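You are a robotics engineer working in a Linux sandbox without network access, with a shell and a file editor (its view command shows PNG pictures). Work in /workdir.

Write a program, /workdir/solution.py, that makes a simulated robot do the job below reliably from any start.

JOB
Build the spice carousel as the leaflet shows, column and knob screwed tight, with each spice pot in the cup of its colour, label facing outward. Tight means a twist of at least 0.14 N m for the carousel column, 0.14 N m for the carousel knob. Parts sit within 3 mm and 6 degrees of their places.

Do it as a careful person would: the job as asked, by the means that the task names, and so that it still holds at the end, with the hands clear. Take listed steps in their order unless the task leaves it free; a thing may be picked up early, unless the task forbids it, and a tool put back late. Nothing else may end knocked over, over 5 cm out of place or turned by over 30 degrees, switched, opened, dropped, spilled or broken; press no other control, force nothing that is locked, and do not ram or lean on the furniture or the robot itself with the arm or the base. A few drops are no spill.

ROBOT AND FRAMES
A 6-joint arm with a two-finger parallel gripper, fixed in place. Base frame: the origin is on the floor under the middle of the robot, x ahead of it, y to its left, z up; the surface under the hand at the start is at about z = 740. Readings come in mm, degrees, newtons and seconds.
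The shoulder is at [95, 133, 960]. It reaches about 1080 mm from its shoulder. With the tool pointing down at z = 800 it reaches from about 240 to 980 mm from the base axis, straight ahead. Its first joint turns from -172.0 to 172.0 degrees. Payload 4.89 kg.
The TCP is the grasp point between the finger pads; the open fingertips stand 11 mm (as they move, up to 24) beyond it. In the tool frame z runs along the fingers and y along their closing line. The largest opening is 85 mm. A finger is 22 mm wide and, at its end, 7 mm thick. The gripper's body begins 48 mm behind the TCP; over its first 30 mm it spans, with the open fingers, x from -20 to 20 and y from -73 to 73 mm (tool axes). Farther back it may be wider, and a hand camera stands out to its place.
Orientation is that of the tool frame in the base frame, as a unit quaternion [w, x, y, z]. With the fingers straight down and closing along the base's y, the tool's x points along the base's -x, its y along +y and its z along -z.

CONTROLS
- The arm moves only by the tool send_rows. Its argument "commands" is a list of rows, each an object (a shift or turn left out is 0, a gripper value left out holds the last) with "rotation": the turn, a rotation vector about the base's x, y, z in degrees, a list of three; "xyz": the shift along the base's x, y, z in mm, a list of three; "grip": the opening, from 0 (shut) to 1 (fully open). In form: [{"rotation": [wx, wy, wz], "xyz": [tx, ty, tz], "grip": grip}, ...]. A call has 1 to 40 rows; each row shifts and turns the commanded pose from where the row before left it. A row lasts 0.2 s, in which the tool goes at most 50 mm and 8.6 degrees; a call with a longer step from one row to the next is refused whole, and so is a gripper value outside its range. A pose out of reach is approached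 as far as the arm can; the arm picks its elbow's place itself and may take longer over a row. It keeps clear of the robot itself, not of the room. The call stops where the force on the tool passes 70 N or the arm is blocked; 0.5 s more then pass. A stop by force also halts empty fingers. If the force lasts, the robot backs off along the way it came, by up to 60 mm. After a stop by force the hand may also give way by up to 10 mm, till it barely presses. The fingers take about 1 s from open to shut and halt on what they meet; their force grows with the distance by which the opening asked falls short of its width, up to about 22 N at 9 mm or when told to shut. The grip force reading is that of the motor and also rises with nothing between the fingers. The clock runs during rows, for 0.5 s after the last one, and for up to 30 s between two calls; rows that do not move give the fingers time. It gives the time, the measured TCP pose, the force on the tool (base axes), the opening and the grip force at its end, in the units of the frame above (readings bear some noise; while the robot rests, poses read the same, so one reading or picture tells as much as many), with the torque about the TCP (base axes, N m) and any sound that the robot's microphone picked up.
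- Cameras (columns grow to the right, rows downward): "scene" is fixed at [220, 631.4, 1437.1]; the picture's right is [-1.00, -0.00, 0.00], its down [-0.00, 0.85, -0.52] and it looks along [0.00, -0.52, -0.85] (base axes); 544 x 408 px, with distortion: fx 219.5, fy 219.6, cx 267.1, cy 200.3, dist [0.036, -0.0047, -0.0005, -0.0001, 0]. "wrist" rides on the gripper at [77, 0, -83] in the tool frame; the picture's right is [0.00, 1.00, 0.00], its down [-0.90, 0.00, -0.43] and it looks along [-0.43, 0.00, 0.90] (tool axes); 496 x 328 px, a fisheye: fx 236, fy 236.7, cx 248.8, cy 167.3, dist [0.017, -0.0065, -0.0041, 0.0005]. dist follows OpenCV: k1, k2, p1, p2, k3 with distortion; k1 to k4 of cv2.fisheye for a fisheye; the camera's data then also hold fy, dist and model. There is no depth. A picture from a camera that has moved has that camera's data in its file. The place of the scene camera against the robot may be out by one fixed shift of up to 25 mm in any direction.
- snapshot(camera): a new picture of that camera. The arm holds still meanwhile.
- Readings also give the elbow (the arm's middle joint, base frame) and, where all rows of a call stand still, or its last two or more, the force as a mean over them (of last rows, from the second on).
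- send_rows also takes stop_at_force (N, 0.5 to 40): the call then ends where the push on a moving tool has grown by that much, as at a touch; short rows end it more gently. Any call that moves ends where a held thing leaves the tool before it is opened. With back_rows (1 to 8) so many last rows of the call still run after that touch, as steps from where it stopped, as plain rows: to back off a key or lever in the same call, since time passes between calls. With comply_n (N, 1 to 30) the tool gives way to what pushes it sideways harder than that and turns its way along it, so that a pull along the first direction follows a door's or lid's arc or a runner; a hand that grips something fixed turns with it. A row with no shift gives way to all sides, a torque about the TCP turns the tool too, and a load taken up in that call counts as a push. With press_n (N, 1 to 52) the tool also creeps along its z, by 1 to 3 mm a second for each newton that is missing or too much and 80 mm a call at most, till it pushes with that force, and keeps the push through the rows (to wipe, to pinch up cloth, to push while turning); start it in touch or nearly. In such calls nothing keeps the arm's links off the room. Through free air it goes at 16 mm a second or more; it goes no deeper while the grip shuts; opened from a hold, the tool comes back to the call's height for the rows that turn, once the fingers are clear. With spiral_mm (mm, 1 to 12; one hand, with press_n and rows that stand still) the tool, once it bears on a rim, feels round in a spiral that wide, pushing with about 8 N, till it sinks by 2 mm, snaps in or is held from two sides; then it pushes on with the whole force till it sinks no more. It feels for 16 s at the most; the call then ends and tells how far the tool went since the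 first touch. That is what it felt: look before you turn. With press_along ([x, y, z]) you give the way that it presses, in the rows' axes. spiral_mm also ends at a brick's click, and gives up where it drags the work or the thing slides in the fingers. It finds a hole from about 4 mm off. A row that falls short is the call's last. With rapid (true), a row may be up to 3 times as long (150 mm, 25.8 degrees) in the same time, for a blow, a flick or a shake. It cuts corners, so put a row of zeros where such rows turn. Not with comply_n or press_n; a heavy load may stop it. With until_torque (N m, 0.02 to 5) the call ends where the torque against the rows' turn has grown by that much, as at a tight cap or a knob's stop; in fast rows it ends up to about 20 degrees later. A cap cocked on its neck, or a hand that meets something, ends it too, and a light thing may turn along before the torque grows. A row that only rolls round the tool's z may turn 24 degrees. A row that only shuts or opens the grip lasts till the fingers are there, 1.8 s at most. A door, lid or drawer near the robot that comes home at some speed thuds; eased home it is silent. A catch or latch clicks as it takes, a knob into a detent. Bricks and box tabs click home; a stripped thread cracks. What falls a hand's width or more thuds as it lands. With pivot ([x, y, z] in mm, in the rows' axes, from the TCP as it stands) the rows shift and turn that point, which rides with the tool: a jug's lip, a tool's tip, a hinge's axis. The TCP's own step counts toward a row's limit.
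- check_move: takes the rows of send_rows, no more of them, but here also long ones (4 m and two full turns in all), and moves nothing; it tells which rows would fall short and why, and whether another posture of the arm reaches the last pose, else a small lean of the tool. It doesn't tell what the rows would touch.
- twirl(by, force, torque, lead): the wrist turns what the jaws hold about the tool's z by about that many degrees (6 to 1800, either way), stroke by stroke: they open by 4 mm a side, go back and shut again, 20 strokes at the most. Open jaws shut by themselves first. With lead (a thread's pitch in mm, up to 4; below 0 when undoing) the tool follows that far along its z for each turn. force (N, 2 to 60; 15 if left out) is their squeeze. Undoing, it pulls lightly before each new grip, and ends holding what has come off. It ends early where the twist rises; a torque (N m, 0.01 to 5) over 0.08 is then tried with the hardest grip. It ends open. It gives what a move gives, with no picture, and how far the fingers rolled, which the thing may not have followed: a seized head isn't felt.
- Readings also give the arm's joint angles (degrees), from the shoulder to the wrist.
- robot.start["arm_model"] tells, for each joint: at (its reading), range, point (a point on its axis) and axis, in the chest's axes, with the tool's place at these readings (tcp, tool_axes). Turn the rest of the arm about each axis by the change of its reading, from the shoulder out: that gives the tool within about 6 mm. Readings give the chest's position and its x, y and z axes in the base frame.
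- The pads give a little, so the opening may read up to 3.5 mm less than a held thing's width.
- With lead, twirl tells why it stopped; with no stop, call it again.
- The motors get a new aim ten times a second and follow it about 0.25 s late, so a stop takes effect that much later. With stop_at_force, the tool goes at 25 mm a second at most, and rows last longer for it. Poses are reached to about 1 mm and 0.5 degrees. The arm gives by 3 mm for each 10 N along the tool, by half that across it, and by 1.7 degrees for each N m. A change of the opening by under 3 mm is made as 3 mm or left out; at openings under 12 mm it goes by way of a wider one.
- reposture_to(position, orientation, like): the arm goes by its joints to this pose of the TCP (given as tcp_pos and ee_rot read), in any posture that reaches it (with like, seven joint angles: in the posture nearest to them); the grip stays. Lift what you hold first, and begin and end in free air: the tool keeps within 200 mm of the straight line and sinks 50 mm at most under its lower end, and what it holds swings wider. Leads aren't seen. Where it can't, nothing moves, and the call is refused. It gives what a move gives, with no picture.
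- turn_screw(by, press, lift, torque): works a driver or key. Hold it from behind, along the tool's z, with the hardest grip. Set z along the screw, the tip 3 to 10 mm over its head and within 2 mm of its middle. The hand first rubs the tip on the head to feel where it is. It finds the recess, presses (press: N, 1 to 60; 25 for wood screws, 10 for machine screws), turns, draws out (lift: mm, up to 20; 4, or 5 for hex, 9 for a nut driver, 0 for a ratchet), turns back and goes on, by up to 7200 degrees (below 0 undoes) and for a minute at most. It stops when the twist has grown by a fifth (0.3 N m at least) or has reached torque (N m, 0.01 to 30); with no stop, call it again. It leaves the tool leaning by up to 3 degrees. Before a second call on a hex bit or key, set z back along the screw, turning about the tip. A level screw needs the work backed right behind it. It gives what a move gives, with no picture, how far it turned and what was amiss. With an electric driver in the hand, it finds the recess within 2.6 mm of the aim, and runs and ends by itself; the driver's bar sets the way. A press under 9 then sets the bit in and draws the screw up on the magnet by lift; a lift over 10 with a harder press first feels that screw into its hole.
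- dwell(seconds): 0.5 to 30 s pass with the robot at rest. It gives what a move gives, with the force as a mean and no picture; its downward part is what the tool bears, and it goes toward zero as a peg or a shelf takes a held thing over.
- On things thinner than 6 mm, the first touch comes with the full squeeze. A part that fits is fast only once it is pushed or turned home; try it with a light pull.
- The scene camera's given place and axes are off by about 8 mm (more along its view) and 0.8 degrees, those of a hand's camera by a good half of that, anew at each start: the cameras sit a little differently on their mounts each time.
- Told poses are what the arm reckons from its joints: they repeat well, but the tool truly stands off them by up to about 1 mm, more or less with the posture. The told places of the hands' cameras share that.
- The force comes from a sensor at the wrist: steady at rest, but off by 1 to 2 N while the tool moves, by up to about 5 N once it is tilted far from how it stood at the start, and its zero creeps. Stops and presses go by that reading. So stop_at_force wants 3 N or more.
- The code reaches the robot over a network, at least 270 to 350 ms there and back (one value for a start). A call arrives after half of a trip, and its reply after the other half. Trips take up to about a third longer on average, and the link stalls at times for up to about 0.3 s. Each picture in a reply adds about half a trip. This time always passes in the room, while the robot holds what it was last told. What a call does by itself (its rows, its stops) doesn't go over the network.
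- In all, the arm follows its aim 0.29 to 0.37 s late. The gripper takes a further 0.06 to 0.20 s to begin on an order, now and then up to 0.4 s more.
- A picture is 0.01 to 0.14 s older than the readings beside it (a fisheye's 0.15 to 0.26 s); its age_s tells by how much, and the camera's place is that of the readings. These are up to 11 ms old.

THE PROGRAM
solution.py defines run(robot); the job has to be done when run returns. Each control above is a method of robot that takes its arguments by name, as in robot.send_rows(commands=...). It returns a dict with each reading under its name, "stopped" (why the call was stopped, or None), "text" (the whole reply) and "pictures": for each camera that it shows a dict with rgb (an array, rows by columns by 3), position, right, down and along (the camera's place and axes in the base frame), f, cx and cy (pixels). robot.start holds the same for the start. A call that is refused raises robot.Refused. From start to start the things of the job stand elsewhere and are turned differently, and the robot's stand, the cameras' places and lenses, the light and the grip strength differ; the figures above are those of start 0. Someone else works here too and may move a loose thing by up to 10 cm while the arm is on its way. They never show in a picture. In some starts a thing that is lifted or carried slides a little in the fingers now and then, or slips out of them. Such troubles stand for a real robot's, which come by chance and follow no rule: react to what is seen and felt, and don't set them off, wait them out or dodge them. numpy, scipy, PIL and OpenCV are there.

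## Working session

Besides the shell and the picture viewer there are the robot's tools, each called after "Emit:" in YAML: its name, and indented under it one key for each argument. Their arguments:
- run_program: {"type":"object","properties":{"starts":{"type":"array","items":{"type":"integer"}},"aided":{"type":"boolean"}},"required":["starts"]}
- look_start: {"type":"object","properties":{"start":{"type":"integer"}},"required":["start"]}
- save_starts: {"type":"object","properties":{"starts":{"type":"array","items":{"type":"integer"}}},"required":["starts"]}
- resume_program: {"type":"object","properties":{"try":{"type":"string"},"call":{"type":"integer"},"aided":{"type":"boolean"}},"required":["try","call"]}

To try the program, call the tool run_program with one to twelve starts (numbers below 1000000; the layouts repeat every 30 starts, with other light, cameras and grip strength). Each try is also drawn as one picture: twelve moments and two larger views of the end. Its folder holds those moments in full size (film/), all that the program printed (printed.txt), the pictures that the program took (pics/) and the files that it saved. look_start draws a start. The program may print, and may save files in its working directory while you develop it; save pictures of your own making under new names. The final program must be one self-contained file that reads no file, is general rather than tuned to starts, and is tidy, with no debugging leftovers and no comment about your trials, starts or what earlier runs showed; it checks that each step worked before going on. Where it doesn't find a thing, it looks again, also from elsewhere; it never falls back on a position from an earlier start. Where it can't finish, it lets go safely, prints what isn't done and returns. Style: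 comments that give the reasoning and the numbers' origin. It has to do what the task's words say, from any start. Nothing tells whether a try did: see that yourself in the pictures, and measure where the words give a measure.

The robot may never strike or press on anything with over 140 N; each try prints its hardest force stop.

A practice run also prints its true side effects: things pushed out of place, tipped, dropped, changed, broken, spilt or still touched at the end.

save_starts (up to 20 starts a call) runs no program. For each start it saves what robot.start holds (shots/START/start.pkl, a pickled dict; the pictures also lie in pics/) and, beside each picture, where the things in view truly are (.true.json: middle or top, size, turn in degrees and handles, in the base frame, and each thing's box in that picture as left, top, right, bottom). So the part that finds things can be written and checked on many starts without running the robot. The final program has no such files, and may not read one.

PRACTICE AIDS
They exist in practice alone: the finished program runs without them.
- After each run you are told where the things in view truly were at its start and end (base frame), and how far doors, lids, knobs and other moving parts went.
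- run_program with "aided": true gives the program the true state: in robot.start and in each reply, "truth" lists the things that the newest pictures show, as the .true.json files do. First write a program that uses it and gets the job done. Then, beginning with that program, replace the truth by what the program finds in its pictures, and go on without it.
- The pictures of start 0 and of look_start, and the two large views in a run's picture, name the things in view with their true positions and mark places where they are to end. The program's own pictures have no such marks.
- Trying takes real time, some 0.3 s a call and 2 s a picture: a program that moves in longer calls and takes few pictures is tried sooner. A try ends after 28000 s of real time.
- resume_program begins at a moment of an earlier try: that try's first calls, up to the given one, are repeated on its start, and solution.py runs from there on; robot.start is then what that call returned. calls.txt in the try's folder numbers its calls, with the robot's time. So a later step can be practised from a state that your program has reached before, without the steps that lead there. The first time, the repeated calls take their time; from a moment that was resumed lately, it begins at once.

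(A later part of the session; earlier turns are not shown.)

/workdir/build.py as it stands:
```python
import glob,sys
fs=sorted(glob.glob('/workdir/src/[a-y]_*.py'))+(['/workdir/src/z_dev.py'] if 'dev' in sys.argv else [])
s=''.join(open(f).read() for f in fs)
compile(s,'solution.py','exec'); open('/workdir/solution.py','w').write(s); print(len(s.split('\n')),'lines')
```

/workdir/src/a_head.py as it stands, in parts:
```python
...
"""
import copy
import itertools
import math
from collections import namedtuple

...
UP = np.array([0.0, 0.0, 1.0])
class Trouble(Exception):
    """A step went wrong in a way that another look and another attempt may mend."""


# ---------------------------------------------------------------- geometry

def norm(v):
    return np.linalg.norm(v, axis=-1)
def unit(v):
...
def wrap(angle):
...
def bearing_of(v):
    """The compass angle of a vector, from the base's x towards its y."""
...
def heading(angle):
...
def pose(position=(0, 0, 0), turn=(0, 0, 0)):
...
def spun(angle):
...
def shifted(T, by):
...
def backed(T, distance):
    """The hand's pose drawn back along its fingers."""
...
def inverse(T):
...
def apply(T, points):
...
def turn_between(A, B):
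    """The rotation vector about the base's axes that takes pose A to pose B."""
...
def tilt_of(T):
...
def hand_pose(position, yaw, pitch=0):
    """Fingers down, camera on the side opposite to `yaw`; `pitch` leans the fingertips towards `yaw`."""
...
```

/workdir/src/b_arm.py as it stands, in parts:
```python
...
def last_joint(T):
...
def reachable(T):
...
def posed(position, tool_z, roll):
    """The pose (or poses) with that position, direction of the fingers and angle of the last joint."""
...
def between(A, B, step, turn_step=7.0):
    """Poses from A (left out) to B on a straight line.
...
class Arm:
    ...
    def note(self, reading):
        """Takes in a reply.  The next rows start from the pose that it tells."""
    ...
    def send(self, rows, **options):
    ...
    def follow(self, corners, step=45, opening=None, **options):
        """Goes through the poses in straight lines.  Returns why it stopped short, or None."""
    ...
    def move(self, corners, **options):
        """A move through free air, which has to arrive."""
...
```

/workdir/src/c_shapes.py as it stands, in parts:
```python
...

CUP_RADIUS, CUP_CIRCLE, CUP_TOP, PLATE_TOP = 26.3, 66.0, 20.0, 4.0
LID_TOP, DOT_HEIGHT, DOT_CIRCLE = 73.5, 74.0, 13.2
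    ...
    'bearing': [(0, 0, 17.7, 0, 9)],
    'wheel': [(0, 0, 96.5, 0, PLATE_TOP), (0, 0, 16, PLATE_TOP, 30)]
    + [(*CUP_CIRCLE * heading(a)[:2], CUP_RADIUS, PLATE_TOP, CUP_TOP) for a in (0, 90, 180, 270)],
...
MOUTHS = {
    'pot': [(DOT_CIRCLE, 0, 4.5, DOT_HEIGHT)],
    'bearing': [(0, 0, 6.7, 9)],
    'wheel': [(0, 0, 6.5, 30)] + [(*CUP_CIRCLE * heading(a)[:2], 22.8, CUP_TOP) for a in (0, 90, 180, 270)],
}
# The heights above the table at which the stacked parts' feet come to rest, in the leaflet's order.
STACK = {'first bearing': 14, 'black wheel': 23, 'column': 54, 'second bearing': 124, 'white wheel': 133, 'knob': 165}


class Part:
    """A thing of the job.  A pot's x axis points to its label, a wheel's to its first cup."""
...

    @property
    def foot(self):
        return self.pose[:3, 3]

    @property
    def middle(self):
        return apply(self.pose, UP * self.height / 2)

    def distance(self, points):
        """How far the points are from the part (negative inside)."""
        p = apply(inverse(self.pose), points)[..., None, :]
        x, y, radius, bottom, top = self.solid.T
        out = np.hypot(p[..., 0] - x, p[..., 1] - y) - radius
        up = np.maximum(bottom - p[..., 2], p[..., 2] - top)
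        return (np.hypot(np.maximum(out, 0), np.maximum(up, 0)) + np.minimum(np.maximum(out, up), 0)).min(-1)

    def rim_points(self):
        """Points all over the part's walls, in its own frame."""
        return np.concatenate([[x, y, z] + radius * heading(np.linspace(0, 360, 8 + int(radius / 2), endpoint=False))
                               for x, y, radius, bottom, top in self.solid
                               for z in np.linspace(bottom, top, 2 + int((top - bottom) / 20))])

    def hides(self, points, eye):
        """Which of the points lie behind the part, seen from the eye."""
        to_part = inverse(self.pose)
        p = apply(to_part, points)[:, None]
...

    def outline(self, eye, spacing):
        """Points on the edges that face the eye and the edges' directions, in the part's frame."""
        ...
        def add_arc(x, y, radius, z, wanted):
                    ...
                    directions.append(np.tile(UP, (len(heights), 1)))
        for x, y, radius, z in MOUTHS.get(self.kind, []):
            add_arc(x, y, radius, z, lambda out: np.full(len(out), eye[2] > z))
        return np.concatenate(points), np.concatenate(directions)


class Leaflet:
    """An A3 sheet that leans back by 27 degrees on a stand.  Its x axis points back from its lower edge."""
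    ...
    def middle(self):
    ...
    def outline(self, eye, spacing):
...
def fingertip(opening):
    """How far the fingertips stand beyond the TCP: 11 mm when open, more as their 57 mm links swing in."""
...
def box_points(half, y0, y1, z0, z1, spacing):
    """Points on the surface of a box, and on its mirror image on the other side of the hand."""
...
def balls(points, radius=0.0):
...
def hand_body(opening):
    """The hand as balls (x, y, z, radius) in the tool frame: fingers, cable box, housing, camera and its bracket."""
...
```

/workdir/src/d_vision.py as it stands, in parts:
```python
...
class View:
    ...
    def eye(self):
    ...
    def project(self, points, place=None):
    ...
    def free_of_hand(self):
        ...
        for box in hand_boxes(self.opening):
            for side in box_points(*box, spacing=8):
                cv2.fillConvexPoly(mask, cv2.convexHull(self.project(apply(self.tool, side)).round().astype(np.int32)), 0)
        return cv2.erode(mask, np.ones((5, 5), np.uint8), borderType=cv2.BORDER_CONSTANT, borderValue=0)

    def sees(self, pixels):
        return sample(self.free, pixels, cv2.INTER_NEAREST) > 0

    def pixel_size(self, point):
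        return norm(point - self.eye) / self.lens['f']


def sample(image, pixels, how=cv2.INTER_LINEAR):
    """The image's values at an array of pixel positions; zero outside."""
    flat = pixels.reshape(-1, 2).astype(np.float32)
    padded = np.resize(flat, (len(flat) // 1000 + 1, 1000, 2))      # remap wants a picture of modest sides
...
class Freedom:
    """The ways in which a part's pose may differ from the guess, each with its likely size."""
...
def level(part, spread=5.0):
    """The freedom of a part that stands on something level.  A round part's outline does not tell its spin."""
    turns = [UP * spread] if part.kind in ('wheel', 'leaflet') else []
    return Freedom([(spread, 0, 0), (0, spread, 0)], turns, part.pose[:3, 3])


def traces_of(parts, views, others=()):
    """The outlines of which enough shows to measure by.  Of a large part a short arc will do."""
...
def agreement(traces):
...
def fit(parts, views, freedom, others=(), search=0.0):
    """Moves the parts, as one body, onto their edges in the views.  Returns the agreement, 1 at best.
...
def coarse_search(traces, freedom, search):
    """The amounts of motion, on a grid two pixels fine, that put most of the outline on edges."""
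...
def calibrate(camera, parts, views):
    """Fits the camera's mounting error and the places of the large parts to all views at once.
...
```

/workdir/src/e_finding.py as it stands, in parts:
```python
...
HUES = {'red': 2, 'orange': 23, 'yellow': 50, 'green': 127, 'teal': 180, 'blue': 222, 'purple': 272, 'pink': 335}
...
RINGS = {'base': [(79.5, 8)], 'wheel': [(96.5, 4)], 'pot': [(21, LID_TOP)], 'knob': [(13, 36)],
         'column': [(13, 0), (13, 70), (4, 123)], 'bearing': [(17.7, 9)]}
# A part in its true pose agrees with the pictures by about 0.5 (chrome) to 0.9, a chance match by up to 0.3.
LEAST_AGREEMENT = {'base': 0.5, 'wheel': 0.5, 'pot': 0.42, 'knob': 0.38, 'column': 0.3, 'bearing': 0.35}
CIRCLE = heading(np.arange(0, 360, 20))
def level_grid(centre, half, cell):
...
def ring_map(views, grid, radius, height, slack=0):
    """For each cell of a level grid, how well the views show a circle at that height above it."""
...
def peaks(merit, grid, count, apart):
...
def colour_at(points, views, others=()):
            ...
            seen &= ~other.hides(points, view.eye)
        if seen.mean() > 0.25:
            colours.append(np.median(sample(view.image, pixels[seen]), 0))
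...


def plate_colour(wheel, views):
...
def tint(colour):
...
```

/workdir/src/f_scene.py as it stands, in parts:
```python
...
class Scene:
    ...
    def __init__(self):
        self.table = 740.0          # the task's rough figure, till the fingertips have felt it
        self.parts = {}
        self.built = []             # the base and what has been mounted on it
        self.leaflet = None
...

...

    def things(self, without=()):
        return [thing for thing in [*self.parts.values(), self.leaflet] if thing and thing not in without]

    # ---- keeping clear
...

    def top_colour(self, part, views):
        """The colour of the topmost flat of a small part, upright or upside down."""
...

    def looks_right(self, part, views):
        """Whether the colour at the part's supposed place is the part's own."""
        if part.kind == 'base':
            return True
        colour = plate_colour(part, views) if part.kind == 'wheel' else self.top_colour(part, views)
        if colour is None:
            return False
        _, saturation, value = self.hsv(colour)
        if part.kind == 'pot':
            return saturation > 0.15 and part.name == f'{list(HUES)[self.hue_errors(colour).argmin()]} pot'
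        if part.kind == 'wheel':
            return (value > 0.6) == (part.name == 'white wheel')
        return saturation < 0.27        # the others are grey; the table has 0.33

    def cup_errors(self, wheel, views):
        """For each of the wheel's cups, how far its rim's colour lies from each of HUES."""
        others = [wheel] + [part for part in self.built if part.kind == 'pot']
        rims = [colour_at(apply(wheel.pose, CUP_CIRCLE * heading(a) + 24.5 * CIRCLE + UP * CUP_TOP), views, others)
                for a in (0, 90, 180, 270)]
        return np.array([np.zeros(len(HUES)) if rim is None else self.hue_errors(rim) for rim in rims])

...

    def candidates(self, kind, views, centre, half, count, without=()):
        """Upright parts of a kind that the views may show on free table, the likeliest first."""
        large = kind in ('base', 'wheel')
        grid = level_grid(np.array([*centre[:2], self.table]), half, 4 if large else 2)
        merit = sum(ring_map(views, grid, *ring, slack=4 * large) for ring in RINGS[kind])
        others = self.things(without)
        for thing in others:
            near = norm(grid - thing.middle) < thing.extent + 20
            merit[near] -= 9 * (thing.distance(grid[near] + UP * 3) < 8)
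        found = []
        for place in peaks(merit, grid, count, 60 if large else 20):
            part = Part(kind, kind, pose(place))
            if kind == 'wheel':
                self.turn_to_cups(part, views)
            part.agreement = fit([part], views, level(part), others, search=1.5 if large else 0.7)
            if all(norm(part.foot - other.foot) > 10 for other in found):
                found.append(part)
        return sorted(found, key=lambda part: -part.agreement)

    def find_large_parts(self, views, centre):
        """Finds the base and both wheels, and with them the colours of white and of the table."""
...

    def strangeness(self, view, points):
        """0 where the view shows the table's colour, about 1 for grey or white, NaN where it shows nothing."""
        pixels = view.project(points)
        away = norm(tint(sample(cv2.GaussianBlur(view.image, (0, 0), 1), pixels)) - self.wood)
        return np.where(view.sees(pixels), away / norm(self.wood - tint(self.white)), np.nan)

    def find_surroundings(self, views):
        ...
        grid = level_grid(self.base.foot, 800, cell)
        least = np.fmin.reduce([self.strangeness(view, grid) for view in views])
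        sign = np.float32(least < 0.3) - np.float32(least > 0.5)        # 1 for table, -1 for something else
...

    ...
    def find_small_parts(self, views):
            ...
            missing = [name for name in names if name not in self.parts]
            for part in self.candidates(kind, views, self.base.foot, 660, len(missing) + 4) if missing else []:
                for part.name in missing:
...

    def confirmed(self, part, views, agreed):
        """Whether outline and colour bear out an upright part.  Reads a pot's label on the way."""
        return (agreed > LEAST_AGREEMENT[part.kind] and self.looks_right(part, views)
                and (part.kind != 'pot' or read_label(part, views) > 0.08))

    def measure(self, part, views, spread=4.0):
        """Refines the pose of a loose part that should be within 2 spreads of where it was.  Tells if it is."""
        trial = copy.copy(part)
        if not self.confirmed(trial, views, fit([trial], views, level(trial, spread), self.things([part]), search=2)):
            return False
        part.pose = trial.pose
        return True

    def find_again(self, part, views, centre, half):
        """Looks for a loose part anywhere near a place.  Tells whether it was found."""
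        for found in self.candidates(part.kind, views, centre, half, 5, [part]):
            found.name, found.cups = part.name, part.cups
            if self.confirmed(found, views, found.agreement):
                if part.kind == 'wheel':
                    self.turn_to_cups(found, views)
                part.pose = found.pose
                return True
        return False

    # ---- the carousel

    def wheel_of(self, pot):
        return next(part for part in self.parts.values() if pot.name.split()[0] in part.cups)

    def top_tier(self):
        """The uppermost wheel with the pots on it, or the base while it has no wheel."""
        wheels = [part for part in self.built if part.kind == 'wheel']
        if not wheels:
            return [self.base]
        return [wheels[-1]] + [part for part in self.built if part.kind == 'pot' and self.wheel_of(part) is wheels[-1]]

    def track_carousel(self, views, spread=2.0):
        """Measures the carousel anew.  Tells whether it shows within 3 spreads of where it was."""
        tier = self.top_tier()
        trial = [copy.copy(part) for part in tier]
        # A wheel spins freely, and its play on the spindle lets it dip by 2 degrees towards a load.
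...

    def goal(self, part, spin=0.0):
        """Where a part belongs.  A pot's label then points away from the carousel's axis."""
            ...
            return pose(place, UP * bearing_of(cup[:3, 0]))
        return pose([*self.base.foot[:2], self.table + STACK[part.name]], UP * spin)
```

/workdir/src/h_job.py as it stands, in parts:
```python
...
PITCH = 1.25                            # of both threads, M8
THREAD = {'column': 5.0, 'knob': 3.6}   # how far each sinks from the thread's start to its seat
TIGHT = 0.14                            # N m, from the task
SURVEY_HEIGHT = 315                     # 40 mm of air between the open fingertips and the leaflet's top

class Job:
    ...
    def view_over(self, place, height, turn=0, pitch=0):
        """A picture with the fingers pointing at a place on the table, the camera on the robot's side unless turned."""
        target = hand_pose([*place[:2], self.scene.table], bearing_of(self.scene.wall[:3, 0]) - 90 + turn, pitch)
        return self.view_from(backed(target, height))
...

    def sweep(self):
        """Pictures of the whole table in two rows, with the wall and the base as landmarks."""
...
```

```bash
cd /workdir; python3 - <<'E'
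import pickle,glob,numpy as np,collections
D=collections.defaultdict(list)
for s in (44,48,49,51):
    for f in sorted(glob.glob('runs/016_start%d/snap*'%s))[-45::4]:
        for t in pickle.load(open(f,'rb'))['truth']:
            if t['foot_top_z'][0]>745 and t['tilt']==0: D[t['name'].split()[-1] if 'wheel' not in t['name'] else t['name']].append(tuple(t['foot_top_z']))
for k,v in D.items(): print(k,collections.Counter(v).most_common(3))
print(t)
E
grep -h "twirl" runs/016_start44/log.txt | head -1 | cut -c1-50; cp -r src src_016
```

```text
bearing [((754.0, 763.0), 33), ((865.0, 874.0), 27), ((932.0, 941.0), 1)]
column [((794.0, 917.0), 45)]
black carousel wheel [((763.0, 793.0), 47)]
pot [((767.0, 841.0), 165), ((765.0, 839.0), 3), ((830.0, 904.0), 1)]
white carousel wheel [((874.0, 904.0), 28), ((932.0, 962.0), 1), ((929.0, 960.0), 1)]
knob [((905.0, 941.0), 24), ((766.0, 802.0), 1)]
{'name': 'carousel knob', 'centre': [456.0, 477.0, 923.0], 'size': [30.0, 30.0, 36.0], 'yaw': 165.0, 'tilt': 0, 'foot_top_z': [905.0, 941.0]}
[77 255]    twirl 0 {'by': 1800, 'force': 20, 'tor
```

```bash
cd /workdir; python3 - <<'E'
s=open('src/a_head.py').read()
s=s.replace("import copy\nimport itertools","import copy\nimport heapq\nimport itertools")
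open('src/a_head.py','w').write(s)

s=open('src/c_shapes.py').read()
s=s.replace("""STACK = {'first bearing': 14, 'black wheel': 23, 'column': 54, 'second bearing': 124, 'white wheel': 133, 'knob': 165}
""","""STACK = {'first bearing': 14, 'black wheel': 23, 'column': 54,
         'second bearing': 124.6, 'white wheel': 133.6, 'knob': 165}
POT_BANDS = (8, 49.5, 58)       # heights of the label's borders and of the lid's lower edge
""")
s=s.replace('''    def distance(self, points):
        """How far the points are from the part''','''    @property
    def upright(self):
        return tilt_of(self.pose) < 5

    def at(self, place):
        """A copy in another pose, to try against the pictures."""
        trial = copy.copy(self)
        trial.pose = place
        return trial

    def lying(self, angle):
        """The pose on its side, with its middle over the origin and its top towards that compass angle."""
        return pose(UP * self.radius, UP * angle) @ pose(turn=(0, 90, 0)) @ pose(-UP * self.height / 2)

    def attitudes(self):
        """The poses in which it can come to rest over the origin.  Both faces of a bearing are alike."""
        if self.kind == 'wheel':        # it falls flat, but may end up leaning on something
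            return [pose()] + [pose(UP * self.radius * math.sin(math.radians(tilt)), tilt * heading(a))
                               for tilt in (10, 20) for a in range(0, 360, 45)]
        inverted = [pose(UP * self.height, (180, 0, 0))] * (self.kind in ('pot', 'knob'))
        return [pose()] + inverted + [self.lying(a) for a in range(0, 360, 20)]

    def distance(self, points):
        """How far the points are from the part''')
s=s.replace('''        for x, y, radius, z in MOUTHS.get(self.kind, []):
            add_arc(x, y, radius, z, lambda out: np.full(len(out), eye[2] > z))
''','''        for x, y, radius, z in MOUTHS.get(self.kind, []):
            add_arc(x, y, radius, z, lambda out: np.full(len(out), eye[2] > z))
        if self.kind == 'pot' and tilt_of(self.pose) > 30:      # the bands tell a fallen pot's ends apart
            for z in POT_BANDS:
                add_arc(0, 0, self.radius, z, lambda out: out @ unit(eye * [1, 1, 0]) > 0.5)
''')
s=s.replace('''    def hides(self, points, eye):
        return np.zeros(len(points), bool)      # the hand looks from in front of it
''','''    def rim_points(self):
        return np.array([self.SLOPE * up + [0, side, 0] for up in np.linspace(0, self.LENGTH, 5)
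                         for side in np.linspace(-self.HALF_WIDTH, self.HALF_WIDTH, 7)])

    def hides(self, points, eye):
        return np.zeros(len(points), bool)      # the hand looks from in front of it
''')
open('src/c_shapes.py','w').write(s)

s=open('src/d_vision.py').read()
s=s.replace('''            for side in box_points(*box, spacing=8):
                cv2.fillConvexPoly(mask, cv2.convexHull(self.project(apply(self.tool, side)).round().astype(np.int32)), 0)
        return cv2.erode(mask, np.ones((5, 5), np.uint8), borderType=cv2.BORDER_CONSTANT, borderValue=0)
''','''            for side in box_points(*box, spacing=8):
                self.blank(mask, apply(self.tool, side))
        return cv2.erode(mask, np.ones((5, 5), np.uint8), borderType=cv2.BORDER_CONSTANT, borderValue=0)

    def free_of(self, things):
        """The mask of pixels that show neither the hand nor any of the things."""
        mask = np.ones_like(self.free)
        for thing in things:
            self.blank(mask, apply(thing.pose, thing.rim_points()))
        return self.free & cv2.erode(mask, np.ones((7, 7), np.uint8))

    def blank(self, mask, points):
        cv2.fillConvexPoly(mask, cv2.convexHull(self.project(points).round().astype(np.int32)), 0)
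''')
s=s.replace('''    """The freedom of a part that stands on something level.  A round part's outline does not tell its spin."""
    turns = [UP * spread] if part.kind in ('wheel', 'leaflet') else []
    return Freedom([(spread, 0, 0), (0, spread, 0)], turns, part.pose[:3, 3])
''','''    """The freedom of a part that rests on something level.  An upright round part's outline does not tell its spin."""
    turns = [UP * spread] if part.kind == 'wheel' or 5 < tilt_of(part.pose) < 175 else []
    return Freedom([(spread, 0, 0), (0, spread, 0)], turns, part.middle)


def tipping(part, spread):
    """The freedom of a part that may be propped up anyhow."""
    axes = part.pose[:3, :3].T
    return Freedom(spread * np.eye(3), spread * axes[:3 if part.kind == 'wheel' else 2] * min(2, 60 / part.extent), part.middle)
''')
open('src/d_vision.py','w').write(s)

s=open('src/e_finding.py').read()
s=s.replace("if seen.mean() > 0.25:","if seen.sum() > 3:")
open('src/e_finding.py','w').write(s)

s=open('src/f_scene.py').read()
old=s[s.index("    def top_colour("):s.index("    def cup_errors(")]
new='''    def looks_right(self, part, views):
        """Whether the colour at the part's supposed place is the part's own."""
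        if part.kind == 'base' or (part.kind in ('column', 'bearing') and not part.upright):
            return True     # a chrome wall has no colour of its own
        if part.kind == 'wheel':
            colour = plate_colour(part, views)
        else:
            patch = np.concatenate([radius * CIRCLE + UP * height for radius, height in PATCHES[part.kind]])
            colour = colour_at(apply(part.pose, patch), views, [part])
        if colour is None:
            return False
        _, saturation, value = self.hsv(colour)
        if part.kind == 'pot':
            return saturation > 0.15 and part.name == f'{list(HUES)[self.hue_errors(colour).argmin()]} pot'
        if part.kind == 'wheel':
            return (value > 0.6) == (part.name == 'white wheel')
        return saturation < 0.27        # the others are grey; the table has 0.33

'''
s=s.replace(old,new)
old=s[s.index("    def candidates("):s.index("    def find_large_parts(")]
new='''    def candidates(self, kind, views, centre, half, count, without=()):
        """Upright parts of a kind that the views may show on free ground at the centre's height, the likeliest first."""
        large = kind in ('base', 'wheel')
        grid = level_grid(centre, half, 4 if large else 2)
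        merit = sum(ring_map(views, grid, *ring, slack=4 * large) for ring in RINGS[kind])
        others = self.things(without)
        for thing in others:
            near = norm(grid - thing.middle) < thing.extent + 20
            merit[near] -= 9 * (thing.distance(grid[near] + UP * 3) < 8)
        found = []
        for place in peaks(merit, grid, count, 60 if large else 20):
            part = Part(kind, kind, pose(place))
            if kind == 'wheel':
                self.turn_to_cups(part, views)
            part.agreement = fit([part], views, level(part), others, search=1.5 if large else 0.7)
            if all(norm(part.foot - other.foot) > 10 for other in found):
                found.append(part)
        return sorted(found, key=lambda part: -part.agreement)

'''
s=s.replace(old,new)
s=s.replace('''        self.parts = {}
        # Before the camera''','''        self.parts, centre = {}, self.on_table(centre)
        # Before the camera''')
s=s.replace('''    def things(self, without=()):
        return [thing for thing in [*self.parts.values(), self.leaflet] if thing and thing not in without]
''','''    @property
    def loose(self):
        return [part for part in self.parts.values() if part not in self.built]

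    def things(self, without=()):
        return [thing for thing in [*self.parts.values(), self.leaflet] if thing and thing not in without]

    def on_table(self, point):
        return np.array([*point[:2], self.table])
''')
s=s.replace('''    def strangeness(self, view, points):
        """0 where the view shows the table's colour, about 1 for grey or white, NaN where it shows nothing."""
        pixels = view.project(points)
        away = norm(tint(sample(cv2.GaussianBlur(view.image, (0, 0), 1), pixels)) - self.wood)
        return np.where(view.sees(pixels), away / norm(self.wood - tint(self.white)), np.nan)
''','''    def strangeness(self, views, points, known=()):
        """0 where some view shows the table's colour, about 1 for grey or white, NaN where the table is hidden."""
        least = np.nan
        for view in views:
            pixels = view.project(points)
            away = norm(tint(sample(cv2.GaussianBlur(view.image, (0, 0), 1), pixels)) - self.wood)
            seen = sample(view.free_of(known), pixels, cv2.INTER_NEAREST) > 0
            least = np.fmin(least, np.where(seen, away / norm(self.wood - tint(self.white)), np.nan))
        return least
''')
s=s.replace("least = np.fmin.reduce([self.strangeness(view, grid) for view in views])","least = self.strangeness(views, grid)")
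old=s[s.index("    def confirmed("):s.index("    # ---- the carousel")]
new='''    def confirmed(self, part, views, agreed):
        """Whether outline and colour bear out a part.  Reads an upright pot's label on the way."""
        return (agreed > LEAST_AGREEMENT[part.kind] and self.looks_right(part, views)
                and (part.kind != 'pot' or not part.upright or read_label(part, views) > 0.5))

    def measure(self, part, views, spread=4.0):
        """Refines the pose of a loose part that should be within 2 spreads of where it was.  Tells if it is."""
        trial = part.at(part.pose)
        if not self.confirmed(trial, views, fit([trial], views, level(trial, spread), self.things([part]), search=2)):
            return False
        part.pose = trial.pose
        return True

    def find_upright(self, part, views, centre, half, without=()):
        """Looks for a part that stands anywhere near a place, at that height.  Tells whether it was found."""
        for found in self.candidates(part.kind, views, centre, half, 5, [part, *without]):
            found.name, found.cups = part.name, part.cups
            if self.confirmed(found, views, found.agreement):
                if part.kind == 'wheel':
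                    self.turn_to_cups(found, views)
                part.pose = found.pose
                return True
        return False

    def odd_spots(self, part, views, centre, half):
        """Where a fallen part may lie: on patches of table that no known thing accounts for, or on the carousel."""
        cell, size = 3, max(12, part.radius / 2)
        grid = level_grid(self.on_table(centre), half, cell)
        odd = self.strangeness(views, grid + UP * 4, self.things([part]))
        odd = np.float32(np.clip(np.nan_to_num(odd), 0, 1))
        # A patch stands out from the ground around it, which the floor beyond the table does not.
        merit = cv2.GaussianBlur(odd, (0, 0), size / cell) - cv2.GaussianBlur(odd, (0, 0), 3 * size / cell)
        spots = peaks(merit, grid, 6, 3 * size)
        top = self.top_tier()[0]
        if norm((top.foot - centre)[:2]) < half:
            heights = [PLATE_TOP, CUP_TOP] if top.kind == 'wheel' else [8]
            spots += [top.foot + 55 * heading(a) + UP * z for z in heights for a in range(0, 360, 45)]
        return spots

    def settle(self, part, views, spot):
        """The part in the attitude and place, within 25 mm of a spot, that the views bear out best."""
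        others = self.things([part])
        views = sorted(views, key=lambda view: norm(view.eye - spot) + 999 * (not view.sees(view.project(spot))))[:3]
        trials = [part.at(shifted(attitude, spot)) for attitude in part.attitudes()]
        for trial in trials:
            if part.kind == 'wheel':
                self.turn_to_cups(trial, views)
            traces = traces_of([trial], views, others)
            turns = [UP * 4] * (5 < tilt_of(trial.pose) < 175)
            freedom = Freedom([(10, 0, 0), (0, 10, 0)], turns, trial.middle)
            if traces:
                trial.pose = freedom.motion(coarse_search(traces, freedom, 2.5)) @ trial.pose
            trial.agreement = agreement(traces_of([trial], views, others))
        trials = sorted(trials, key=lambda trial: -trial.agreement)[:5]
        for trial in trials:
            trial.agreement = fit([trial], views, level(trial, 3), others, search=2)
            propped = trial.at(trial.pose)
            propped.agreement = fit([propped], views, tipping(trial, 3), others, search=2)
            # More freedom always fits a little better, so it has to gain more than that.
            if propped.agreement > trial.agreement + 0.08:
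                trial.pose, trial.agreement = propped.pose, propped.agreement - 0.08
            trial.agreement -= 0.3 * (not self.looks_right(trial, views))
        return max(trials, key=lambda trial: trial.agreement)

'''
s=s.replace(old,new)
old=s[s.index("    def track_carousel("):s.index("    def goal(")]
new='''    def track_carousel(self, views):
        """Measures the carousel anew.  Tells whether it shows within 6 mm of where it was."""
        tier = self.top_tier()
        trial = [part.at(part.pose) for part in tier]
        # A wheel spins freely, and its play on the spindle lets it dip by 2 degrees towards a load.
        turns = [(0.7, 0, 0), (0, 0.7, 0), (0, 0, 2)] if tier[0].kind == 'wheel' else []
        others = self.things(tier) + trial
        fit(trial, views, level(trial[0], 2), others, search=3)
        agreed = fit(trial, views, Freedom([(2, 0, 0), (0, 2, 0)], turns, trial[0].foot), others)
        if agreed < LEAST_AGREEMENT[tier[0].kind]:
            return False
        self.move_carousel(trial[0].pose)
        return True

    def find_carousel(self, views):
        """Looks for a carousel that may have been pushed along, or its wheel spun.  Tells whether it was found."""
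        top = self.top_tier()[0]
        trial = top.at(top.pose)
        if not self.find_upright(trial, views, top.foot, 200, self.built):
            return False
        self.move_carousel(trial.pose)
        return self.track_carousel(views)

    def move_carousel(self, top_pose):
        """Books a new pose of the top tier.  What lies below follows it sideways."""
        tier = self.top_tier()
        motion, shift = top_pose @ inverse(tier[0].pose), (top_pose[:3, 3] - tier[0].foot) * [1, 1, 0]
        for part in self.built:
            part.pose = motion @ part.pose if part in tier else shifted(part.pose, shift)

    def placing_error(self, part, views):
        """How far a mounted part is seen from its goal (mm), and a pot's label from outward (degrees)."""
        seen, goal = part.at(part.pose), self.goal(part)
        agreed = fit([seen], views, Freedom(np.eye(3), pivot=seen.foot), self.things([part]), search=2)
        # Much of a mounted part is hidden, so less is asked of its outline.
        if agreed < LEAST_AGREEMENT[part.kind] - 0.1 or (part.kind == 'pot' and read_label(seen, views) < 0.5):
            return np.inf, 0
        if part.kind != 'pot':
            return norm(seen.foot - goal[:3, 3]), 0
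        part.pose = seen.pose
        return norm(seen.foot - goal[:3, 3]), wrap(bearing_of(seen.pose[:3, 0]) - bearing_of(goal[:3, 0]))

'''
s=s.replace(old,new)
s=s.replace("""        return pose([*self.base.foot[:2], self.table + STACK[part.name]], UP * spin)""","""        return pose(self.on_table(self.base.foot) + UP * STACK[part.name], UP * spin)""")
s=s.replace("self.candidates(kind, views, self.base.foot, 660,","self.candidates(kind, views, self.base.foot, 660,")
open('src/f_scene.py','w').write(s)

s=open('src/e_finding.py').read()
s=s.replace("# A part in its true pose","""# Circles (radius, height) that show a small part's own colour.
PATCHES = {'pot': [(12, LID_TOP), (22, 65)], 'knob': [(7, 36), (15, 8), (11, 0)], 'column': [(10, 70)], 'bearing': [(12, 9)]}
# A part in its true pose""")
open('src/e_finding.py','w').write(s)
E
cat > src/g_plan.py <<'E'
# ---------------------------------------------------------------- grasps and routes

# How each kind is held: the height of the pads' contact on the part, how far in from the fingertips
# that lies, the opening that passes the part with 6 to 8 mm a side, and the width that the jaws then read.
Hold = namedtuple('Hold', 'height depth opening width')
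HOLDS = {'bearing': Hold(4.5, 3, 50, 35), 'wheel': Hold(19, 11, 46, 31.5), 'column': Hold(63, 6.5, 42, 25.5),
         'knob': Hold(10, 6, 46, 29.7), 'pot': Hold(55, 10.5, 57, 44)}
STAND_OFF = 90      # drawn back this far from a grasp, fingers and load are clear above the 74 mm pots
APPROACH = np.array([0, 12, 25, 45, 65, STAND_OFF])     # where the way to a grasp is checked
HOVER = 25          # a load waits this high over its seat's top, which allows for some sliding in the pads
LEAST_GAP = 3


def grip_on(part, yaw, pitch, places, table):
    """A pose of the hand in the part's frame whose fingertips clear the table with the part at these places."""
    hold = HOLDS[part.kind]
    tip = fingertip(hold.width)
    grip = backed(hand_pose(UP * hold.height, yaw, pitch), tip - hold.depth)
    corners = np.array([(-11, 0, tip), (11, 0, tip)])
    lack = max((table + 1.2 - apply(T @ grip, corners)[:, 2].min()) / max(-(T @ grip)[2, 2], 0.1) for T in places)
    return backed(grip, max(lack, 0)) if lack < hold.depth else None


def load_body(part, grip):
    return balls(apply(inverse(grip), part.rim_points()))


def rise_over(scene, part, goal):
    """How far above its goal a part hovers, clear of the cup or the spindle that it goes into."""
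    if norm((goal[:3, 3] - scene.base.foot)[:2]) > 20:
        return HOVER + CUP_TOP - PLATE_TOP
    return HOVER + max(other.foot[2] + other.height for other in scene.built if other.kind != 'pot') - goal[2, 3]


def path_gaps(scene, paths, body, without=()):
    """The least gap along each of several paths of poses; negative for one that the arm cannot follow."""
    gaps = np.full(len(paths), -99.0)
    # The fingers never point less than 27 degrees down, and they close along a nearly level line.
    able = (paths[:, 0, 2, 2] < -0.45) & (abs(paths[:, 0, 2, 1]) < 0.35) & reachable(paths).all(1)
    if able.any():
        gaps[able] = scene.clearance(paths[able].reshape(-1, 4, 4), body, without).reshape(able.sum(), -1).min(1)
    return gaps


def placing_merits(scene, part, grip, goals, coming_from):
    """How well the part can be brought to each goal in that grip; minus infinity where it cannot."""
    places = np.array(goals) @ grip
    rises = [rise_over(scene, part, goal) for goal in goals]
    paths = np.array([[backed(place, step) for step in APPROACH] + [shifted(place, UP * (rise + more)) for more in (0, 30)]
                      for place, rise in zip(places, rises)])
    gaps = path_gaps(scene, paths, hand_body(HOLDS[part.kind].opening), [part])
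    # Best are room to spare, a camera that looks in at the carousel from outside, and little spinning on the way.
    inward = unit((scene.base.foot - places[:, :3, 3] + 0.02 * (scene.base.foot - SHOULDER)) * [1, 1, 0])
    merits = (np.minimum(gaps, 15) - 3 * (places[:, :3, 0] * inward).sum(1) - 20 * abs(places[:, 2, 1])
              - abs(last_joint(places) - last_joint(coming_from)) / 90)
    return np.where(gaps < LEAST_GAP, -np.inf, merits)


def plan_grasp(scene, part, goals):
    """The grip and the goal that suit each other with most room to spare, or None.

    The fingers point straight down where they can, and lean only for reach or room.  A fallen part
    is stood up by a quarter turn about the closing line, with the hand leaning half of that each way.
    """
    hand = hand_body(HOLDS[part.kind].opening)
    first_yaw = 0 if part.upright else bearing_of(part.pose[2, :3])     # this one closes along a level line
    half_way = (tilt_of(part.pose) + tilt_of(goals[0])) / 2
    best, best_merit = None, -np.inf
    for leans in [(0,), (12, -12), (25, -25), (40, -40)]:
        for yaw, lean, side in itertools.product(first_yaw + np.arange(0, 360, 10), leans, (1, -1)[:1 + (half_way > 5)]):
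            grip = grip_on(part, yaw, side * half_way * (half_way > 5) + lean, [part.pose, goals[0]], scene.table)
            if grip is None:
                continue
            pick = part.pose @ grip
            path = np.array([backed(pick, step) for step in APPROACH])
            pick_gap = path_gaps(scene, path[None], hand)[0]
            if pick_gap < LEAST_GAP:
                continue
            # The part may start out in a cup or against something; it just must not dig in further.
            load_gaps = scene.clearance(path, load_body(part, grip), [part])
            if load_gaps[1:].min() < min(1, load_gaps[0] - 6):
                continue
            merits = (placing_merits(scene, part, grip, goals, pick) + min(pick_gap, 15)
                      - abs(last_joint(pick)) / 180 - 20 * abs(pick[2, 1]))
            if merits.max() > best_merit:
                best, best_merit = (grip, goals[merits.argmax()]), merits.max()
        if best:
            return best
    return None


def plan_route(scene, start, end, body, without=()):
    """Corners of the shortest clear route through stations above both ends and above the table's middle."""
    # Anything loose may have been moved since it was seen, so the way across should clear the pots.
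    floor = scene.table + 85 + max((T[2, 3] - apply(T, body[:, :3])[:, 2] + body[:, 3]).max() for T in (start, end))
    # Between the robot and the leaflet, 500 mm out, the hand has room for any turn.
    hub = SHOULDER + 500 * heading(bearing_of(start[:3, 3] + end[:3, 3] - 2 * SHOULDER))
    stations = [start, end]
    for height in floor + np.array([0, 40, 90, 150, 220]):
        for T, pull in itertools.product((start, end), (0, 140)):
            place = T[:3, 3] + pull * unit((hub - T[:3, 3]) * [1, 1, 0]) + UP * max(0, height - T[2, 3])
            if all(norm(place - other[:3, 3]) > 5 for other in (start, end)):
                stations.append(posed(place, T[:3, 2], last_joint(T)))
        stations.append(posed(np.array([*hub[:2], height]), unit(start[:3, 2] + end[:3, 2]),
                              (last_joint(start) + last_joint(end)) / 2))
    start_gap = scene.clearance(start[None], body, without)[0]

    def cost(A, B):
        low = min(A[2, 3], B[2, 3]) < floor - 1 and norm((A - B)[:2, 3]) > 30
        return norm((A - B)[:3, 3]) + norm(turn_between(A, B)) + 40 + 500 * low

    def clear(A, B, margin):
        poses = between(A, B, 15)
        from_start, from_end = norm(poses[:, :3, 3] - start[:3, 3]), norm(poses[:, :3, 3] - end[:3, 3])
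        # The ends may be as tight as a grasp is; the margin is wanted as the hand gets away from them.
        wanted = np.minimum(margin, np.minimum(min(2, start_gap - 1) + 0.1 * from_start, 0.1 * from_end))
        return (reachable(poses) | (from_start < 30)).all() and (scene.clearance(poses, body, without) > wanted).all()

    for margin in (12, 4):
        queue, reached = [(0, 0, [0])], set()       # A*, with a leg checked only when its turn comes
        while queue:
            _, spent, route = heapq.heappop(queue)
            here = stations[route[-1]]
            if route[-1] in reached or (len(route) > 1 and not clear(stations[route[-2]], here, margin)):
                continue
            if here is end:
                return [stations[k] for k in route[1:]]
            reached.add(route[-1])
            for k, there in enumerate(stations):
                total = spent + cost(here, there)
                heapq.heappush(queue, (total + norm((there - end)[:3, 3]), total, route + [k]))
    raise Trouble('there is no clear route')


E
python3 - <<'E'
s=open('/workdir/src/h_job.py').read()
head=s[:s.index("    def sweep(self):")]
head=head.replace("THREAD = {'column': 5.0, 'knob': 3.6}   # how far each sinks from the thread's start to its seat","THREAD = {'column': 5.0, 'knob': 7.5}   # how far each sinks from the thread's start to its seat: 4 and 6 turns")
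head=head.replace("""SURVEY_HEIGHT = 315 ""","""MOST_OFFSET, MOST_TURN = 3, 4           # the task's 3 mm, and its 6 degrees less twice the error of a label's reading
ATTEMPTS = 8                            # at one step
SURVEY_HEIGHT = 315 """)
head=head.replace('''        target = hand_pose([*place[:2], self.scene.table], bearing_of''','''        target = hand_pose(self.scene.on_table(place), bearing_of''')
body='''    def sweep(self, number=0):
        """Pictures of the whole table in two rows.  Each further sweep looks from other places and sides."""
        wall = self.scene.wall
        along, deeper, turn = [(0, 0, 0), (-110, -40, 30), (110, 30, -30)][number]
        depth = (self.scene.base.foot - wall[:3, 3]) @ wall[:3, 1] + deeper
        lanes = along + np.array([230, 470, 730, 970])      # the table is 1200 mm long, from the wall on
        stops = [(x, depth + 50) for x in lanes] + [(x, depth - 130) for x in lanes[::-1]]
        return [self.view_over(apply(wall, np.array([x, y, 0])), SURVEY_HEIGHT, turn) for x, y in stops]

    def survey(self, number):
        """Finds everything and calibrates the camera.  Each further survey looks from other places."""
        scene, arm = self.scene, self.arm
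        scene.parts, scene.leaflet, scene.wall = {}, None, None
        self.camera.error = np.eye(4)
        height = scene.table + SURVEY_HEIGHT
        arm.move([shifted(arm.aim, UP * (height - arm.aim[2, 3]))], opening=FULL_OPENING)
        # The table stands ahead and to the left.  Three pictures from a safe arc show nearly all of it.
        angles = [(10, 45, 80), (0, 30, 60, 85), (5, 25, 45, 65, 85)][number]
        angles = angles if bearing_of(arm.pose[:3, 3] - SHOULDER) < 45 else angles[::-1]
        wide = [self.view_from(hand_pose([*(SHOULDER + (490 + 30 * number) * heading(a))[:2], height], a))
                for a in angles]
        scene.find_large_parts(wide, SHOULDER + 520 * heading(45))
        scene.find_surroundings(wide)
        # 190 mm keep the fingertips well above the column, which has not been found yet.
        close = [self.view_over(scene.base.foot, 190, *turn) for turn in ((-90, 0), (90, 0), (0, 22), (0, 0))]
        large = list(scene.parts.values())
        calibrate(self.camera, large, wide + close)
        for part in large:
            if any(trace.share > 0.5 and agreement([trace]) < 0.45 for trace in traces_of([part], wide + close, large)):
                raise Trouble(f'the {part.name} has moved')
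        scene.name_cups(wide + close)
        for sweep in range(3):
            missing = scene.find_small_parts(self.sweep(sweep) + close * (sweep == 0))
            if not missing:
                break
        else:
            raise Trouble(f'not found: {", ".join(missing)}')
        scene.field = cv2.convexHull(np.float32([part.foot[:2] for part in scene.parts.values()]))
        self.feel_table()
        calibrate(self.camera, large, wide + close)

    def free_spots(self, radius, near, without=()):
        """Places between the parts, so surely on the table, with room for a thing of that radius; the best first."""
        scene = self.scene
        grid = level_grid(scene.on_table(scene.base.foot), 500, 20).reshape(-1, 3)
        grid = grid[[cv2.pointPolygonTest(scene.field, tuple(p[:2]), True) > 0 for p in grid]]
        room = np.min([thing.distance(grid + UP * 3) for thing in scene.things(without)], 0)
        room = np.minimum(room, norm(grid - scene.base.foot) - WHEEL_RADIUS) - radius
        # Beyond 60 mm, further room is of no use to the hand, and a short way counts for more.
        merit = np.minimum(room, 60) - norm(grid - near) / 15
        spots = []
        for spot in grid[room > 5][np.argsort(-merit[room > 5])]:
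            if all(norm(spot - other) > 50 for other in spots):
                spots.append(spot)
        return spots[:12]

    def feel_table(self):
        """Touches the table with the open fingertips, since the bearings are taken 1.5 mm above it."""
        scene, arm = self.scene, self.arm
        tip, body = fingertip(FULL_OPENING), hand_body(FULL_OPENING)
        for spot, turn in itertools.product(self.free_spots(35, scene.base.foot), (0, -90, 90)):
            touch = hand_pose(spot + UP * (tip + 12), bearing_of(spot - SHOULDER) + turn)
            if path_gaps(scene, np.array([[backed(touch, d) for d in range(0, 101, 20)]]), body)[0] > 14:
                break
        else:
            return
        self.travel(backed(touch, 100), FULL_OPENING)
        if not arm.follow([touch], step=5, stop_at_force=5) and arm.follow([backed(touch, -24)], step=1, stop_at_force=4):
            change = arm.pose[2, 3] - tip - scene.table
            scene.table += change
            for thing in scene.things():
                thing.pose = shifted(thing.pose, UP * change)
        arm.move([backed(touch, 100)])

    def find_carousel(self):
        """Measures the carousel from above, wherever it has been pushed to.  Tells whether it was found."""
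        scene = self.scene
        top = scene.top_tier()[0].foot[2] - scene.table
        if scene.track_carousel([self.view_over(scene.base.foot, top + 190)]):
            return True
        views = [self.view_over(scene.base.foot, top + 290, turn) for turn in (-40, 40)]
        return scene.find_carousel(views) and scene.track_carousel([self.view_over(scene.base.foot, top + 190)])

    def search_for(self, part):
        """Finds a loose part in any attitude: near where it was, then all over the table.  Returns the views."""
        scene, centre = self.scene, part.middle
        side = 70 * scene.wall[:3, 0]
        views = [self.view_over(centre + offset, 290, turn) for offset, turn in ((side, 25), (-side, -25))]
        if scene.measure(part, views) or self.spot(part, views, centre, 230):
            return views
        for sweep in range(2):
            views = self.sweep(sweep)
            if self.spot(part, views, scene.base.foot, 660):
                return views
        raise Trouble(f'the {part.name} is not to be found')

    def spot(self, part, views, centre, half):
        """Picks a part out of wide views.  Unless it plainly stands on the table, close looks have to bear it out."""
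        scene = self.scene
        if scene.find_upright(part, views, scene.on_table(centre), half):
            return True
        guesses = [scene.settle(part, views, spot) for spot in scene.odd_spots(part, views, centre, half)]
        for guess in sorted(guesses, key=lambda guess: -guess.agreement)[:2]:
            if guess.agreement < LEAST_AGREEMENT[part.kind] - 0.1:
                break
            ground = apply(guess.pose, guess.rim_points())[:, 2].min()
            ground = scene.table if ground < scene.table + 6 else ground
            height = ground - scene.table + 130 + part.extent
            close = [self.view_over(guess.middle, height, turn, 15) for turn in (-90, 0, 90)]
            found = scene.settle(part, close, np.array([*guess.middle[:2], ground]))
            if scene.confirmed(found, close, found.agreement):
                part.pose = found.pose
                return True
        return False

    # ---- taking and putting

    def holds(self, part):
        return abs(self.arm.width - HOLDS[part.kind].width) < 3

    def take(self, part, grip):
        """Looks at the part from above its grasp, grips it and lifts it."""
        arm, hold = self.arm, HOLDS[part.kind]
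        planned = part.pose @ grip
        self.travel(backed(planned, STAND_OFF), hold.opening)
        if not self.scene.measure(part, [self.look()]):
            raise Trouble(f'the {part.name} is not where it was')
        pick = part.pose @ grip
        if norm(turn_between(planned, pick)) > 12:
            raise Trouble(f'the {part.name} has been turned')
        # Briskly till the fingertips are 8 mm short of the part, then by feel.
        reach = fingertip(hold.opening) - load_body(part, grip)[:, 2].min()
        arm.move([backed(pick, min(STAND_OFF, reach + 8))], step=25)
        if arm.follow([pick], step=4, stop_at_force=5) and norm((arm.pose - pick)[:3, 3]) > 2.5:
            raise Trouble(f'the fingers met something on their way to the {part.name}')
        hand = arm.pose
        arm.grip(0)
        if not self.holds(part):
            raise Trouble(f'the jaws read {arm.width:.0f} mm, which is not the {part.name}')
        # The jaws have pushed the part into their middle plane.
        closing = hand[:3, 1]
        part.pose = shifted(part.pose, closing * ((hand[:3, 3] - apply(part.pose, UP * hold.height)) @ closing))
        self.load, self.grip = part, inverse(part.pose) @ hand
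        arm.move([backed(pick, STAND_OFF)], step=15)

    def measure_load(self, view):
        """Checks how the load sits in the hand.  It may have slid down the pads, or swung about the closing line."""
        part, tool = self.load, view.tool
        if not self.holds(part):
            raise Trouble(f'the {part.name} has slipped out')
        x, y, z = tool[:3, :3].T
        part.pose, hold = tool @ inverse(self.grip), HOLDS[part.kind]
        contact = apply(part.pose, UP * hold.height)
        trials = [part.at(pose(contact - UP * slide, swing * y) @ pose(-contact) @ part.pose)
                  for slide in np.arange(0, hold.depth + 20, 1.5) for swing in range(-24, 25, 3)]
        slid = max(trials, key=lambda trial: agreement(traces_of([trial], [view])))
        kept = part.at(part.pose)
        freedom = Freedom([x / 2, y / 2, z / 2], [y / 2] + [UP] * (part.kind == 'wheel'), contact)
        # The grasp tells the pose better than one picture can, so only a clear gain counts as a slide.
        kept.agreement, slid.agreement = fit([kept], [view], freedom), fit([slid], [view], freedom)
        if slid.agreement > kept.agreement + 0.12:
            part.pose = slid.pose
        elif norm(kept.middle - part.middle) > 1.5:
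            part.pose = kept.pose
        self.grip = inverse(part.pose) @ tool
        return kept.agreement, slid.agreement

    def lower_onto(self, place, tolerance):
        """Lowers the load by feel till it bears, with the hand at the place.  Tells whether it got there."""
        arm = self.arm
        # 8 mm more allow for a wheel that dips; with no touch by then, there is nothing under the load.
        if not arm.follow([shifted(place, -UP * 8)], step=2, stop_at_force=4):
            return False
        for radius in (3, 4):
            if arm.pose[2, 3] < place[2, 3] + tolerance or not self.holds(self.load):
                break
            # The clearances are under a millimetre, so a part often lands on a rim first.
            arm.send([{}] * 5, press_n=8, spiral_mm=radius, press_along=[0, 0, -1])
        if not self.holds(self.load):
            raise Trouble(f'the {self.load.name} has slipped out')
        return arm.pose[2, 3] < place[2, 3] + tolerance

    def let_go(self, part):
        """Opens the jaws and draws them off the part."""
        self.load = None
        self.arm.grip(HOLDS[part.kind].opening)
        self.arm.move([backed(self.arm.aim, STAND_OFF)], step=20)

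    def fit_load(self, spin):
        """Brings the load over its goal, measures both in one picture, and lowers it home."""
        scene, arm, part = self.scene, self.arm, self.load
        for _ in range(3):
            goal = scene.goal(part, spin)
            rise = UP * rise_over(scene, part, goal)
            hover = shifted(goal @ self.grip, rise)
            self.travel(hover)
            view = self.look()
            self.measure_load(view)
            # A wheel in the hand hides the carousel; the picture after the step before has to do.
            if part.kind != 'wheel' and not scene.track_carousel([view]):
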